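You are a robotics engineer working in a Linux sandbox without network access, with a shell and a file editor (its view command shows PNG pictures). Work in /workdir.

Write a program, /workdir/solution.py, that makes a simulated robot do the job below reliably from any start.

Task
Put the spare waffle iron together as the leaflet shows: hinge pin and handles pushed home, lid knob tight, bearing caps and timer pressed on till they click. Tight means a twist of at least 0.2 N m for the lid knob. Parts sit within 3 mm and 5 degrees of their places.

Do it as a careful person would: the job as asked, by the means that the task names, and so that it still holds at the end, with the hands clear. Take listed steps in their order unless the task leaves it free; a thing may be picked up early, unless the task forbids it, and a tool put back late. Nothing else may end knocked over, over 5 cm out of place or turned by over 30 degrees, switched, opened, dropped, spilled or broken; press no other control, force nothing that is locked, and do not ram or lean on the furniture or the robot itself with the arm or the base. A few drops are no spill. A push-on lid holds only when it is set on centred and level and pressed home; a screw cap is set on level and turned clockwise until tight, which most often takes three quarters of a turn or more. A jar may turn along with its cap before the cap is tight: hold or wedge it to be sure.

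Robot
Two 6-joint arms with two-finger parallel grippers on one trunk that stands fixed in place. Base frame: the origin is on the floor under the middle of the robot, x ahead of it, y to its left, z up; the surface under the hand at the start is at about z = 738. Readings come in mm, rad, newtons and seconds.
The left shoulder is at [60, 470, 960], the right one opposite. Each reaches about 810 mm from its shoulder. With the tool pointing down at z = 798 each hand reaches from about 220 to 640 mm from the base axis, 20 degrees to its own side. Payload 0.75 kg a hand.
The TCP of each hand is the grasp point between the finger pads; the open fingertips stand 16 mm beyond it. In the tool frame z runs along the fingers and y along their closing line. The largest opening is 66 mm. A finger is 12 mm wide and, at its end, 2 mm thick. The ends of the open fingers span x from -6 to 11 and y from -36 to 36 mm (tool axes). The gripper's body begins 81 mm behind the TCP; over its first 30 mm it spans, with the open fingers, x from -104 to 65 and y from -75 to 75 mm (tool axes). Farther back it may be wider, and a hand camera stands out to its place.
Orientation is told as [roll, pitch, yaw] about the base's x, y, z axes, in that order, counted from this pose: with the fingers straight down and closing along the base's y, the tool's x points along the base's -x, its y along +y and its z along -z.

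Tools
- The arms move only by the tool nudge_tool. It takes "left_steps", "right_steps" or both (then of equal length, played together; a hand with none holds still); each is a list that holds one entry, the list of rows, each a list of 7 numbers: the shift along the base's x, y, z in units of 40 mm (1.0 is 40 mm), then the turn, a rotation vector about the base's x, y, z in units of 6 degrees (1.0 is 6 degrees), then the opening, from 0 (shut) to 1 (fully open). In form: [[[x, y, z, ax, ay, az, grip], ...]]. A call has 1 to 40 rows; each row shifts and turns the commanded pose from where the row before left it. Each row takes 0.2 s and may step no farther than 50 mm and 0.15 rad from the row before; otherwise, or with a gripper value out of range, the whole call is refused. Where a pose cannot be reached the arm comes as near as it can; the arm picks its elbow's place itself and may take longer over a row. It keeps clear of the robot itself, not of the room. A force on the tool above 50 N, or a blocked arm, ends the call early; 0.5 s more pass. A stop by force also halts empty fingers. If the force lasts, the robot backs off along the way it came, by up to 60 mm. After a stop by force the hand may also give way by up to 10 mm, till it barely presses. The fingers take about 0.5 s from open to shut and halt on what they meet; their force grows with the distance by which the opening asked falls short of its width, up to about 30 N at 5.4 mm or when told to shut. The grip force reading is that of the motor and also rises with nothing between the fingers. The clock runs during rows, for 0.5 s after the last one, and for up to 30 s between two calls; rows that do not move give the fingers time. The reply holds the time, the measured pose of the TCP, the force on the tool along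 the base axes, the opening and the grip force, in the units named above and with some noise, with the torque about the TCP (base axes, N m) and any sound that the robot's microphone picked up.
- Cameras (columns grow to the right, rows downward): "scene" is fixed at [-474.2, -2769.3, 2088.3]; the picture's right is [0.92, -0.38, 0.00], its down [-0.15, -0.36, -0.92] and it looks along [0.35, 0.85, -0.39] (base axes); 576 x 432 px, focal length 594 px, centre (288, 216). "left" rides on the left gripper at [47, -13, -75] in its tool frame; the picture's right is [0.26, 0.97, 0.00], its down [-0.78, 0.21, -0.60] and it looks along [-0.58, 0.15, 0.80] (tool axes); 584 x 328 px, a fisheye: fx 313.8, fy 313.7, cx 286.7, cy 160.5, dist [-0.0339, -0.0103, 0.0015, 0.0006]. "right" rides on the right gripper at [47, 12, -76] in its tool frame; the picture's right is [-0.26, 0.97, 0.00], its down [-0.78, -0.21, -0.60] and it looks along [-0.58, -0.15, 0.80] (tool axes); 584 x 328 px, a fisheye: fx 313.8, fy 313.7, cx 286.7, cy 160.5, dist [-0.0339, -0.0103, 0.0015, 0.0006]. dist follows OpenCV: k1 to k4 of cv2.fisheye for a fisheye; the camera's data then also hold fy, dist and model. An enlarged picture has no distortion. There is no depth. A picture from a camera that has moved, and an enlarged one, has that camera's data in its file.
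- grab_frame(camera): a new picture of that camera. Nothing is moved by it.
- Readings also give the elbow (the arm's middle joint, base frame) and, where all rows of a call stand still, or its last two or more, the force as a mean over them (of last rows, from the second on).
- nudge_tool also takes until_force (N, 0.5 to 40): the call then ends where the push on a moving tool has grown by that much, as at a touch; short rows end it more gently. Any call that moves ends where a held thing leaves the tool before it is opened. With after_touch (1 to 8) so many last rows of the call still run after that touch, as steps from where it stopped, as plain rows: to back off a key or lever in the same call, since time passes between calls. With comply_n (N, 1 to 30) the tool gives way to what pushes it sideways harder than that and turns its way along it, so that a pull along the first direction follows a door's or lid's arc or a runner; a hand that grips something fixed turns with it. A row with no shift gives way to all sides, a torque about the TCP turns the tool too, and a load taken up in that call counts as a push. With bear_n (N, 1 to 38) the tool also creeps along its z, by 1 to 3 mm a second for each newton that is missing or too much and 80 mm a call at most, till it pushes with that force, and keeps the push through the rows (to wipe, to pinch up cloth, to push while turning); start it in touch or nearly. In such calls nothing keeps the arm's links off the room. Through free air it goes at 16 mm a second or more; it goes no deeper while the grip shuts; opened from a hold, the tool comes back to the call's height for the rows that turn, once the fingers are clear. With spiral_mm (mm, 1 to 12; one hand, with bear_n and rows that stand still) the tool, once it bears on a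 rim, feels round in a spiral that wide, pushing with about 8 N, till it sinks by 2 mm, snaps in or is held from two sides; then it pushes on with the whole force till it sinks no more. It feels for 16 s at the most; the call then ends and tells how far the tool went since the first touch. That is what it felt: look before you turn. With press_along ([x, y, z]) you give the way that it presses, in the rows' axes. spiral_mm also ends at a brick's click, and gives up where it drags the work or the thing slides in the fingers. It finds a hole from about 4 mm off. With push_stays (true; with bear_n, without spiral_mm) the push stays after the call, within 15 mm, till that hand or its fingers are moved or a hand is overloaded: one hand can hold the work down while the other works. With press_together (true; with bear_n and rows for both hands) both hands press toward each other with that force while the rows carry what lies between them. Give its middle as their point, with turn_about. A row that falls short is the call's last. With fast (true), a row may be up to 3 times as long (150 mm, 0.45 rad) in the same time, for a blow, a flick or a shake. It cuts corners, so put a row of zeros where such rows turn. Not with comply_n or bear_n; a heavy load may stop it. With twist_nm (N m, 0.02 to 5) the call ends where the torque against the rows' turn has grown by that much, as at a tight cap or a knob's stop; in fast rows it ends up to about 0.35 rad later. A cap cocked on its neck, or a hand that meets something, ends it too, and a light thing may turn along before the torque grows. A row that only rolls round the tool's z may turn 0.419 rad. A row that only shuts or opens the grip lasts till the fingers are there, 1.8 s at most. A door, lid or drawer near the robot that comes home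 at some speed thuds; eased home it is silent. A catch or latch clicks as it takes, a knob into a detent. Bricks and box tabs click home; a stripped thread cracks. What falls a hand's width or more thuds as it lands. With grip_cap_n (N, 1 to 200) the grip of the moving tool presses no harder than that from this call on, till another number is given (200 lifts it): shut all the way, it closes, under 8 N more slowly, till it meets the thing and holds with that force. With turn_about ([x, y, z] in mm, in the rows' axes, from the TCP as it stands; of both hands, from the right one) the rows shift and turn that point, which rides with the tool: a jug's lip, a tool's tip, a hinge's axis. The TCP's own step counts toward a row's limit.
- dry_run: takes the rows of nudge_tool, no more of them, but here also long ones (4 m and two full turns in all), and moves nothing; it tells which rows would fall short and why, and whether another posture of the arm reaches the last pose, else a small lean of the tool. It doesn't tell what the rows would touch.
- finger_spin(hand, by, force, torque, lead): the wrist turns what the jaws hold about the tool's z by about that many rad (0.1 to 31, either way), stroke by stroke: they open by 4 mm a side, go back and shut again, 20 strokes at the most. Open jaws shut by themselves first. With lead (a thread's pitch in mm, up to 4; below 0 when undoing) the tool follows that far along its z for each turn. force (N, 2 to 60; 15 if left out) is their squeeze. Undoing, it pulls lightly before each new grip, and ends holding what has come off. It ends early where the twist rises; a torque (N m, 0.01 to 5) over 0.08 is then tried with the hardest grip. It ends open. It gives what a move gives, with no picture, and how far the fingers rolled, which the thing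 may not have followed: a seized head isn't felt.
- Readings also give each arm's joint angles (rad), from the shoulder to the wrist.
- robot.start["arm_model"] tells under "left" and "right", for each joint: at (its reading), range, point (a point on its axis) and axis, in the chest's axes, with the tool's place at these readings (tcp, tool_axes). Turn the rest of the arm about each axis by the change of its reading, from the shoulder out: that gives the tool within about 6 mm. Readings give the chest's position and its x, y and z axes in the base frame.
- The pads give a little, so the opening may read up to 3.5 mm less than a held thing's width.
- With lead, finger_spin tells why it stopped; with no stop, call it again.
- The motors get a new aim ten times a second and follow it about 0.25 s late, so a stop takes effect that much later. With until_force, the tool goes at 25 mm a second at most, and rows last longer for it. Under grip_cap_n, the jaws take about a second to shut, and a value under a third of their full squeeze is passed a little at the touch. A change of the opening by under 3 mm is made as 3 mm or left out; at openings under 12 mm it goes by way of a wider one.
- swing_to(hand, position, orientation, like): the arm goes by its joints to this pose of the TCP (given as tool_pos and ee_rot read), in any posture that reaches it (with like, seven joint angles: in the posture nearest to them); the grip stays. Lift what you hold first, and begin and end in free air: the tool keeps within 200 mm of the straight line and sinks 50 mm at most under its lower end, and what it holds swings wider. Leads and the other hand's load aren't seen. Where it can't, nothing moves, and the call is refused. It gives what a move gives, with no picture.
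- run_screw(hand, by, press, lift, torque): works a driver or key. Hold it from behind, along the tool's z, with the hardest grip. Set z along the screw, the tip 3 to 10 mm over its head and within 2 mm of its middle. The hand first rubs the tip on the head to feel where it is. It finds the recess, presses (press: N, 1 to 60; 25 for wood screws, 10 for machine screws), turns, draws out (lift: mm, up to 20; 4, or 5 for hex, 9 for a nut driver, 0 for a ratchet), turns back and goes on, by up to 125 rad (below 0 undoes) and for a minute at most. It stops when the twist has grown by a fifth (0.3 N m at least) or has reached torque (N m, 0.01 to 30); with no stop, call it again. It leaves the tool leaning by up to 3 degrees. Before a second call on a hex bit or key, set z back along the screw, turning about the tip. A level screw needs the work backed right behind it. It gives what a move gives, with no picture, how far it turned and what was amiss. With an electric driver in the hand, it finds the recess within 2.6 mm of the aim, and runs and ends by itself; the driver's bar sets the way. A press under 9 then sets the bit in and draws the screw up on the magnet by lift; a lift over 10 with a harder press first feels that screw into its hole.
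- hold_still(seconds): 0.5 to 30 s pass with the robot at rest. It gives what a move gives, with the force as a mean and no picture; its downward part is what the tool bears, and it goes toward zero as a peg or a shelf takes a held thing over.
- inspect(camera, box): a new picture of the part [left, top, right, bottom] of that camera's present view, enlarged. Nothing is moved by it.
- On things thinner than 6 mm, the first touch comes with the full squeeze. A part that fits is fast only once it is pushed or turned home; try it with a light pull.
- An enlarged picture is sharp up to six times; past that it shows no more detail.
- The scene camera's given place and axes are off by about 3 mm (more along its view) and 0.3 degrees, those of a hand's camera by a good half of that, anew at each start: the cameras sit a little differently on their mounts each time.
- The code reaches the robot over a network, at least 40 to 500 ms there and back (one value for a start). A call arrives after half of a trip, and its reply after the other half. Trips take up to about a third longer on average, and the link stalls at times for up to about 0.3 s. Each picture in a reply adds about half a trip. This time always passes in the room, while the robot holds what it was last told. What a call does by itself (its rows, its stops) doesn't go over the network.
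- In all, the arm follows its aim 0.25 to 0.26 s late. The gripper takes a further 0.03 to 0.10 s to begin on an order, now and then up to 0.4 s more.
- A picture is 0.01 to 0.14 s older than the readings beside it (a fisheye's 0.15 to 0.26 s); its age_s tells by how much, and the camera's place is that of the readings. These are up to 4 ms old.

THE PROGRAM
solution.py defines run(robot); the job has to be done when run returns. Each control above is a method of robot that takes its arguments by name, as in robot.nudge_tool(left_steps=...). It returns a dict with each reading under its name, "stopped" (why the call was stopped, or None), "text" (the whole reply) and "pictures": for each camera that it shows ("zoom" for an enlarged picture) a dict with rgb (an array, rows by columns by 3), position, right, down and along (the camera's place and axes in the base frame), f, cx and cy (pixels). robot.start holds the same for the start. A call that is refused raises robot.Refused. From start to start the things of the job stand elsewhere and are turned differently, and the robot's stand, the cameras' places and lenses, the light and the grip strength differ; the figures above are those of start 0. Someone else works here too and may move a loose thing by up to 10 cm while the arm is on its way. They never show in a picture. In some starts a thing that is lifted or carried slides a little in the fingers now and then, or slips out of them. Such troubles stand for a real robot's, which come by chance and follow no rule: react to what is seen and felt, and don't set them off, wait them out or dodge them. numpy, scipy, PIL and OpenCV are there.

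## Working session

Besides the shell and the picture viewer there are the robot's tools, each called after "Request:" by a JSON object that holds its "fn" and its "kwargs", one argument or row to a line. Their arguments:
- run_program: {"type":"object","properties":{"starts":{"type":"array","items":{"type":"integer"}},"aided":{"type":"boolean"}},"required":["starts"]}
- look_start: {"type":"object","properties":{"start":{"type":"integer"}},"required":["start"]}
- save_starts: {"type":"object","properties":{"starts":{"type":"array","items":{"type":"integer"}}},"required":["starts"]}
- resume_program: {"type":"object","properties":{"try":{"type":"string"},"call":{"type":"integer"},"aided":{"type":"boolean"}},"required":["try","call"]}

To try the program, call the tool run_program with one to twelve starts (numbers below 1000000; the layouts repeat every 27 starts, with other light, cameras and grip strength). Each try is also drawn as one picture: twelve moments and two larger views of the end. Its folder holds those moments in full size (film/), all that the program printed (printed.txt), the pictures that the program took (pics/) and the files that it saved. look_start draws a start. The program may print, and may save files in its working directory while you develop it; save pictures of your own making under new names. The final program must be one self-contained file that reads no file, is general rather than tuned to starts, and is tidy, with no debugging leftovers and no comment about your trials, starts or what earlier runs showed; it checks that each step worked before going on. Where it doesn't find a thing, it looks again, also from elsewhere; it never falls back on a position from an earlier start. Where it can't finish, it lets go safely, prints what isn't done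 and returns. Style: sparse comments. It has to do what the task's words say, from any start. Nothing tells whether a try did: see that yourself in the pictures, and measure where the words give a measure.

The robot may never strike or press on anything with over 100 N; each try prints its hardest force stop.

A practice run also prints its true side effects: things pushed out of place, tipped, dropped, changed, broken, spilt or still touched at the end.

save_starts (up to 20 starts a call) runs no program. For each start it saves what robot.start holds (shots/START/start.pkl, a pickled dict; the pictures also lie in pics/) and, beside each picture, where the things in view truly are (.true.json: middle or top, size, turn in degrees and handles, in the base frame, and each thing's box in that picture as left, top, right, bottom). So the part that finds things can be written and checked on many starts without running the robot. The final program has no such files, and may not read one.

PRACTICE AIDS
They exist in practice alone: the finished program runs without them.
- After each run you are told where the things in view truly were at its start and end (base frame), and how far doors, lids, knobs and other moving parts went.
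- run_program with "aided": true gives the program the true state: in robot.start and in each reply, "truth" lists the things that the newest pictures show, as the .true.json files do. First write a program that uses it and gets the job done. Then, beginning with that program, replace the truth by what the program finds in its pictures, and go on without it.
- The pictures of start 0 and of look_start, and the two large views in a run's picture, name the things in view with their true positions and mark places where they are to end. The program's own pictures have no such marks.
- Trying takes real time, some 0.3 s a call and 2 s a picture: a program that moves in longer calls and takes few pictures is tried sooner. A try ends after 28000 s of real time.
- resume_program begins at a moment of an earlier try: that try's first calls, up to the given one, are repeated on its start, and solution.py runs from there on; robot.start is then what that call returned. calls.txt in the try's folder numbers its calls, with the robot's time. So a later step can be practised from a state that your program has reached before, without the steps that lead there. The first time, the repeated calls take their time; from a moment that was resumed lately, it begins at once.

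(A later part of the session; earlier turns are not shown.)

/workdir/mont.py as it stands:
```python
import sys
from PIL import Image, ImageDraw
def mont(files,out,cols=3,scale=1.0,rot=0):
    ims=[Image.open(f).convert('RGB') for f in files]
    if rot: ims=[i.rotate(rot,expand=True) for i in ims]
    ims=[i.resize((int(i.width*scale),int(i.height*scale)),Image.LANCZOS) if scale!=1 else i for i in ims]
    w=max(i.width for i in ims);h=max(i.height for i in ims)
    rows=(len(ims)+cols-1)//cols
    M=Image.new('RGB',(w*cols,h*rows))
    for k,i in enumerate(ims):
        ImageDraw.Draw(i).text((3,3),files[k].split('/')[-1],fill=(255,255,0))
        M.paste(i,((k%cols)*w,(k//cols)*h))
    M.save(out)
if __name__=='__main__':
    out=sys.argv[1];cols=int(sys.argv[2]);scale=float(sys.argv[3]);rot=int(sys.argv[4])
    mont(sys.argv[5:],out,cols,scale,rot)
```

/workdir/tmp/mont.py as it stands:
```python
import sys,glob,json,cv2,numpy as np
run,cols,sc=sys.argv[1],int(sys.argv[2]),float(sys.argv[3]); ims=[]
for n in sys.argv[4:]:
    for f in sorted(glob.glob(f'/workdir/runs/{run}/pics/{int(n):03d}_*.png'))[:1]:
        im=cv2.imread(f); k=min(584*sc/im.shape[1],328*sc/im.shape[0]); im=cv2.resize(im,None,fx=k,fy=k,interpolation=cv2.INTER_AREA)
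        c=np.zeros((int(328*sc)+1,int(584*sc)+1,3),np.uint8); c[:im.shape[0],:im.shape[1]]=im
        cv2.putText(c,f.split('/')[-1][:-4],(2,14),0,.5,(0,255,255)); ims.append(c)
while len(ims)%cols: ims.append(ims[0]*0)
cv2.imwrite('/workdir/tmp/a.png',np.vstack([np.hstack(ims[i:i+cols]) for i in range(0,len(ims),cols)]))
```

```bash
cd /workdir && rm -f tmp/a.png; python tmp/mont.py 077_start222 3 0.8 1110 1127 1145 1147 1150 1155; grep -n "^def table_grips\|^def turning_grips" -A9 src/j_hands.py | cut -d- -f2-; grep -n "^HANDLE\|HANDLE =" -A6 src/d_parts.py | cut -c1-170; grep -n "^def grips_at" -A10 src/j_hands.py | cut -d- -f2-; grep -n "drawing_grips" src/*.py | cut -c1-120; cat kin2.sh; cat src/dev_kin.py | head -62
```

```text
78:def table_grips(kind):
    """Grips to shift a part by: a block clings less to pads on its sides, and a far long part can be met askew."""
    if kind is BLOCK:
        return grips_at((0, 0, 27), EY, 38, 1.2, 180) + grips_at((0, 0, 23), EX, 24, lean=180)
    point, closing, width = ((0, 0, 11), EY, 24) if kind is HANDLE else ((0, -30, 11), EX, 20)
    return every_grip(kind) + [
        g for slant in (-35, -20, 20, 35) if kind in (HANDLE, PIN)
        for g in grips_at(point, closing, width, 0.5 + abs(slant) / 40, play=21, slant=slant * DEG, sway=4)]


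88:def turning_grips(kind):
    """Grips that also get at a part on its side or on its head."""
    more = {HANDLE: grips_at((10, 0, 10), EZ, 20, lean=180),
            TIMER: grips_at((0, 0, 8), EY, 36, 0.2, 180) + grips_at((0, 0, 8), EX, 48, 0.4, 180, play=7),
            KNOB: [g for u in around(30)[:6] for g in grips_at((0, 0, 9.5), u, 30, 0.2, 180)]}
    return every_grip(kind) + more.get(kind, [])


class Hands(Finder):
    def stance(self, arm, T, weight=0.0):
167:HANDLE = Kind("handle", handle_shape, 1.5, 1, (2, 0, 10), 0.2)
168-EARED = Kind("eared grid", eared_shape, 3, 2, (0, 0, 10), 6.5)
169-BOSSED = Kind("bossed grid", bossed_shape, 2.5, 0, (0, 0, 10), 7.2)
170-LID = Kind("lid", lid_shape, 2.5, 1, (12, 0, 22), 5.5)
171-PIN = Kind("hinge pin", pin_shape, 1.5, 1, (0, -18, 10), 0.3)
172-KNOB = Kind("lid knob", knob_shape, 1.5, 0, (0, 0, 12), 0.1)
173-TIMER = Kind("timer", timer_shape, 1.5, 1, (0, 0, 12), 0.2)
20:def grips_at(point, closing, width, cost=0.0, lean=50, **how):
    closing = unit(closing)
    return [Grip(vec(*point), k * closing, rot(closing * a) @ (-EX if closing[2] else -EZ), width, cost, **how)
            for a in np.arange(-lean, min(lean + 1, 180), 10) * DEG for k in BOTH]


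def pokes_at(point, way):
    """Poses in which the shut fingers meet an upright face with the corner of their tips."""
    found = []
    for lean in (20, 30, 40, 50):
        for k in BOTH:
src/k_table.py:9:def drawing_grips(kind):
src/k_table.py:121:        arm, grip = self.handiest(self.arms, part, drawing_grips(part.kind))
src/k_table.py:147:            if plan is None and places and drawing_grips(part.kind):
#!/bin/bash
# kin2.sh "list A" "list B"
cd /workdir
OMP_NUM_THREADS=1 OPENBLAS_NUM_THREADS=1 TAG=a python kin.py "$1" a > tmp/kin_a.txt 2>&1 &
OMP_NUM_THREADS=1 OPENBLAS_NUM_THREADS=1 TAG=b python kin.py "$2" a > tmp/kin_b.txt 2>&1; wait
cat tmp/kin_a.txt tmp/kin_b.txt
python - <<'PY'
import re
for tag in 'ab':
    for b in open(f'/workdir/runs/tmp/{tag}/out.txt').read().split('START ')[1:]:
        if 'TROUBLE' in b: print(b.split()[0], ' '.join(re.findall(r', in (\w+)',b)), '|', b[:b.index('TROUBLE')].strip().split('\n')[-1][:80])
PY

class Kin:
    """kinematic stand-in: arms go exactly where planned, pictures always agree"""
    def send(self, plans, **how):
        for arm in plans:
            arm.q = arm.last.copy()
            arm.width = 66 * arm.grip if arm.grip > 0 or getattr(arm, 'meets', None) is None else arm.meets
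        self.calls += 1
        return True
    calls = pics = 0
    def get_in_step(self, arm): pass
    def picture(self, arm, *a):
        self.pics += 1
        return type('V', (), dict(arm=arm))
    def measure(self, view, part, least=0): return True
    def measure_work(self, *a, **k): return True
    def measure_held(self, view, arm):
        if not arm.has_hold(): raise Trouble("slipped")
        return True
    def measure_all(self, *a, **k): pass
    def troubled(self, t):
        import traceback; say('TROUBLE', t); traceback.print_exc(file=OUT); print('   trouble', self.doing, t)
    def press(self, *a):
        super().press(*a); self.clicks += 1
    def move_large(self, part, *a):
        print(' mv', part.kind.name[:3], end=''); super().move_large(part, *a)
    def find_anew(self, part): pass
    rolls = 0
    def pin_roll(self, seat):
        self.look_over(self.right, seat.part); self.rolls += 1
        return (0.7, -0.7, 0.1, 0)[self.rolls - 1]
    def fit_clip(self, seat):
        super().fit_clip(seat); self.holds_fast(seat)
    def stroke(self, *a): return True
    def draw_nearer(self, part):
        was = part.pose(); super().draw_nearer(part); print('   drag', part.kind.name, gap(was, part.pose())[0].round())
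    def poke(self, *a): super().poke(*a)
    def fit_handle(self, seat):
        super().fit_handle(seat); self.poke(self.right, seat, vec(37, 0, 12))
    def do_step(self, step, seat):
        self.doing = seat.kind.name; say(' step', seat.kind.name); super().do_step(step, seat)
    doing = 'table'
    def calibrate_mount(self, arm): pass
    def study_by_both(self, *a): pass
    def bring_by_both(self, seat, lead):
        plan = self.plan_both(seat, seat.part.pose())
        if plan:
            for arm, g in zip(self.arms, plan[1:]): arm.meets = g.width
            print('   both', seat.kind.name[:5], seat.part.pose()[:2, 3].round(), round(yaw_of(seat.part.pose()) / DEG), '%.1f' % plan[0], *[(int(apply(g.T, PAD)[0]), round(np.arccos(-g.T[2, 2] * .99999) / DEG), round(Room(self, a, False, [seat.part]).clearance(a.joints(seat.part.pose() @ g.T), g.opening)), round(float(a.effort(a.joints(B @ g.T), seat.kind.weight / 2)), 1)) for a, g, B in zip(self.arms, plan[1:], (seat.pose(), seat.part.pose()))], end='')
        super().bring_by_both(seat, lead)
    def grasp(self, arm, part, grip):
        arm.meets = grip.width
        super().grasp(arm, part, grip)
    def take(self, arm, part, grip):
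        T = part.pose() @ grip.T
        say('  take', part.kind.name, arm.hand, 'r %.0f tilt %.0f slant %.0f' % (np.linalg.norm((T[:3, 3] - shoulder(arm.hand))[:2]), np.arccos(-T[2, 2] * .99999) / DEG, grip.slant / DEG))
        super().take(arm, part, grip)
    def let_go(self, arm, base, local, cov):
        T = arm.pose()
        say('     put', 'r %.0f tilt %.0f effort %.1f' % (np.linalg.norm((T[:3, 3] - shoulder(arm.hand))[:2]), np.arccos(-T[2, 2] * .99999) / DEG, arm.effort(arm.q, arm.held.kind.weight)))
        super().let_go(arm, base, local, cov)
for _name in ('learn',): pass
```

View /workdir/tmp/a.png

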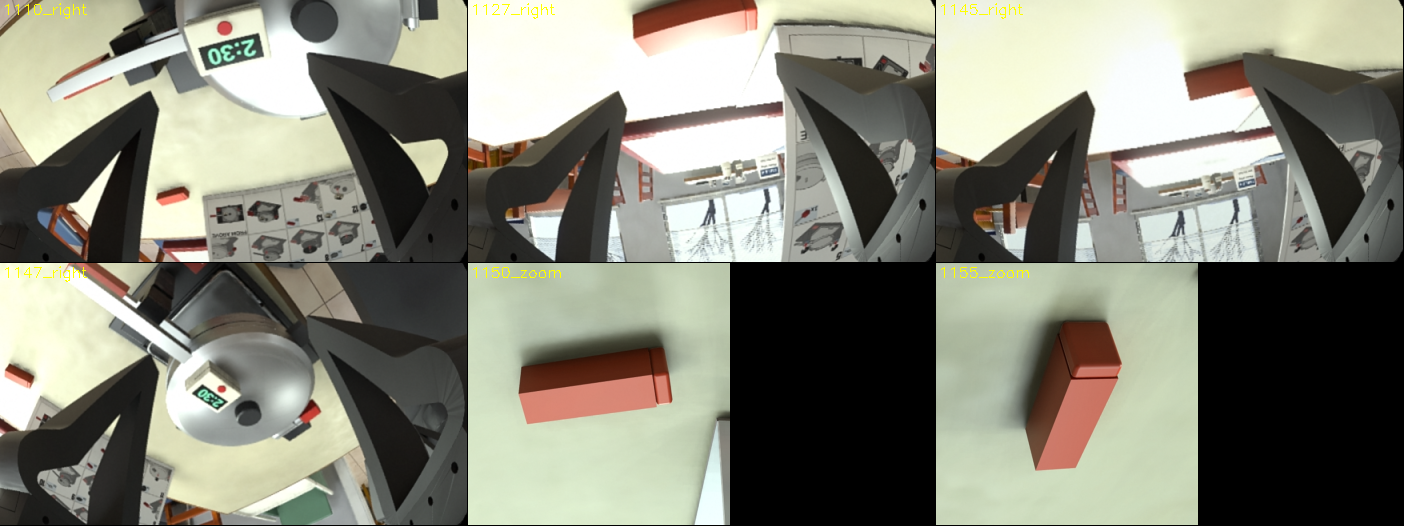

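```bash
cd /workdir && cmp solution.py tmp/final_077.py && echo same && grep -nE "^(import|from) " solution.py && grep -niE "#.*(start [0-9]|trial|debug|todo|run [0-9])|truth|open\(" solution.py; grep -c "print(" solution.py; tail -12 solution.py
```

```text
same
6:import cv2
7:import numpy as np
8:from scipy.spatial import ConvexHull, cKDTree
9:from scipy.spatial.transform import Rotation
6
                print(f"While clearing the hands: {trouble}.")


def run(robot):
    job = Job(robot)
    try:
        job.work()
        print("The waffle iron is assembled.")
    except Exception as trouble:
        print(f"Stopped: {trouble}. Not done: {', '.join(k.name for k in ORDER[job.done:]) or 'the last check'}.")
    finally:
        job.stand_back()
```

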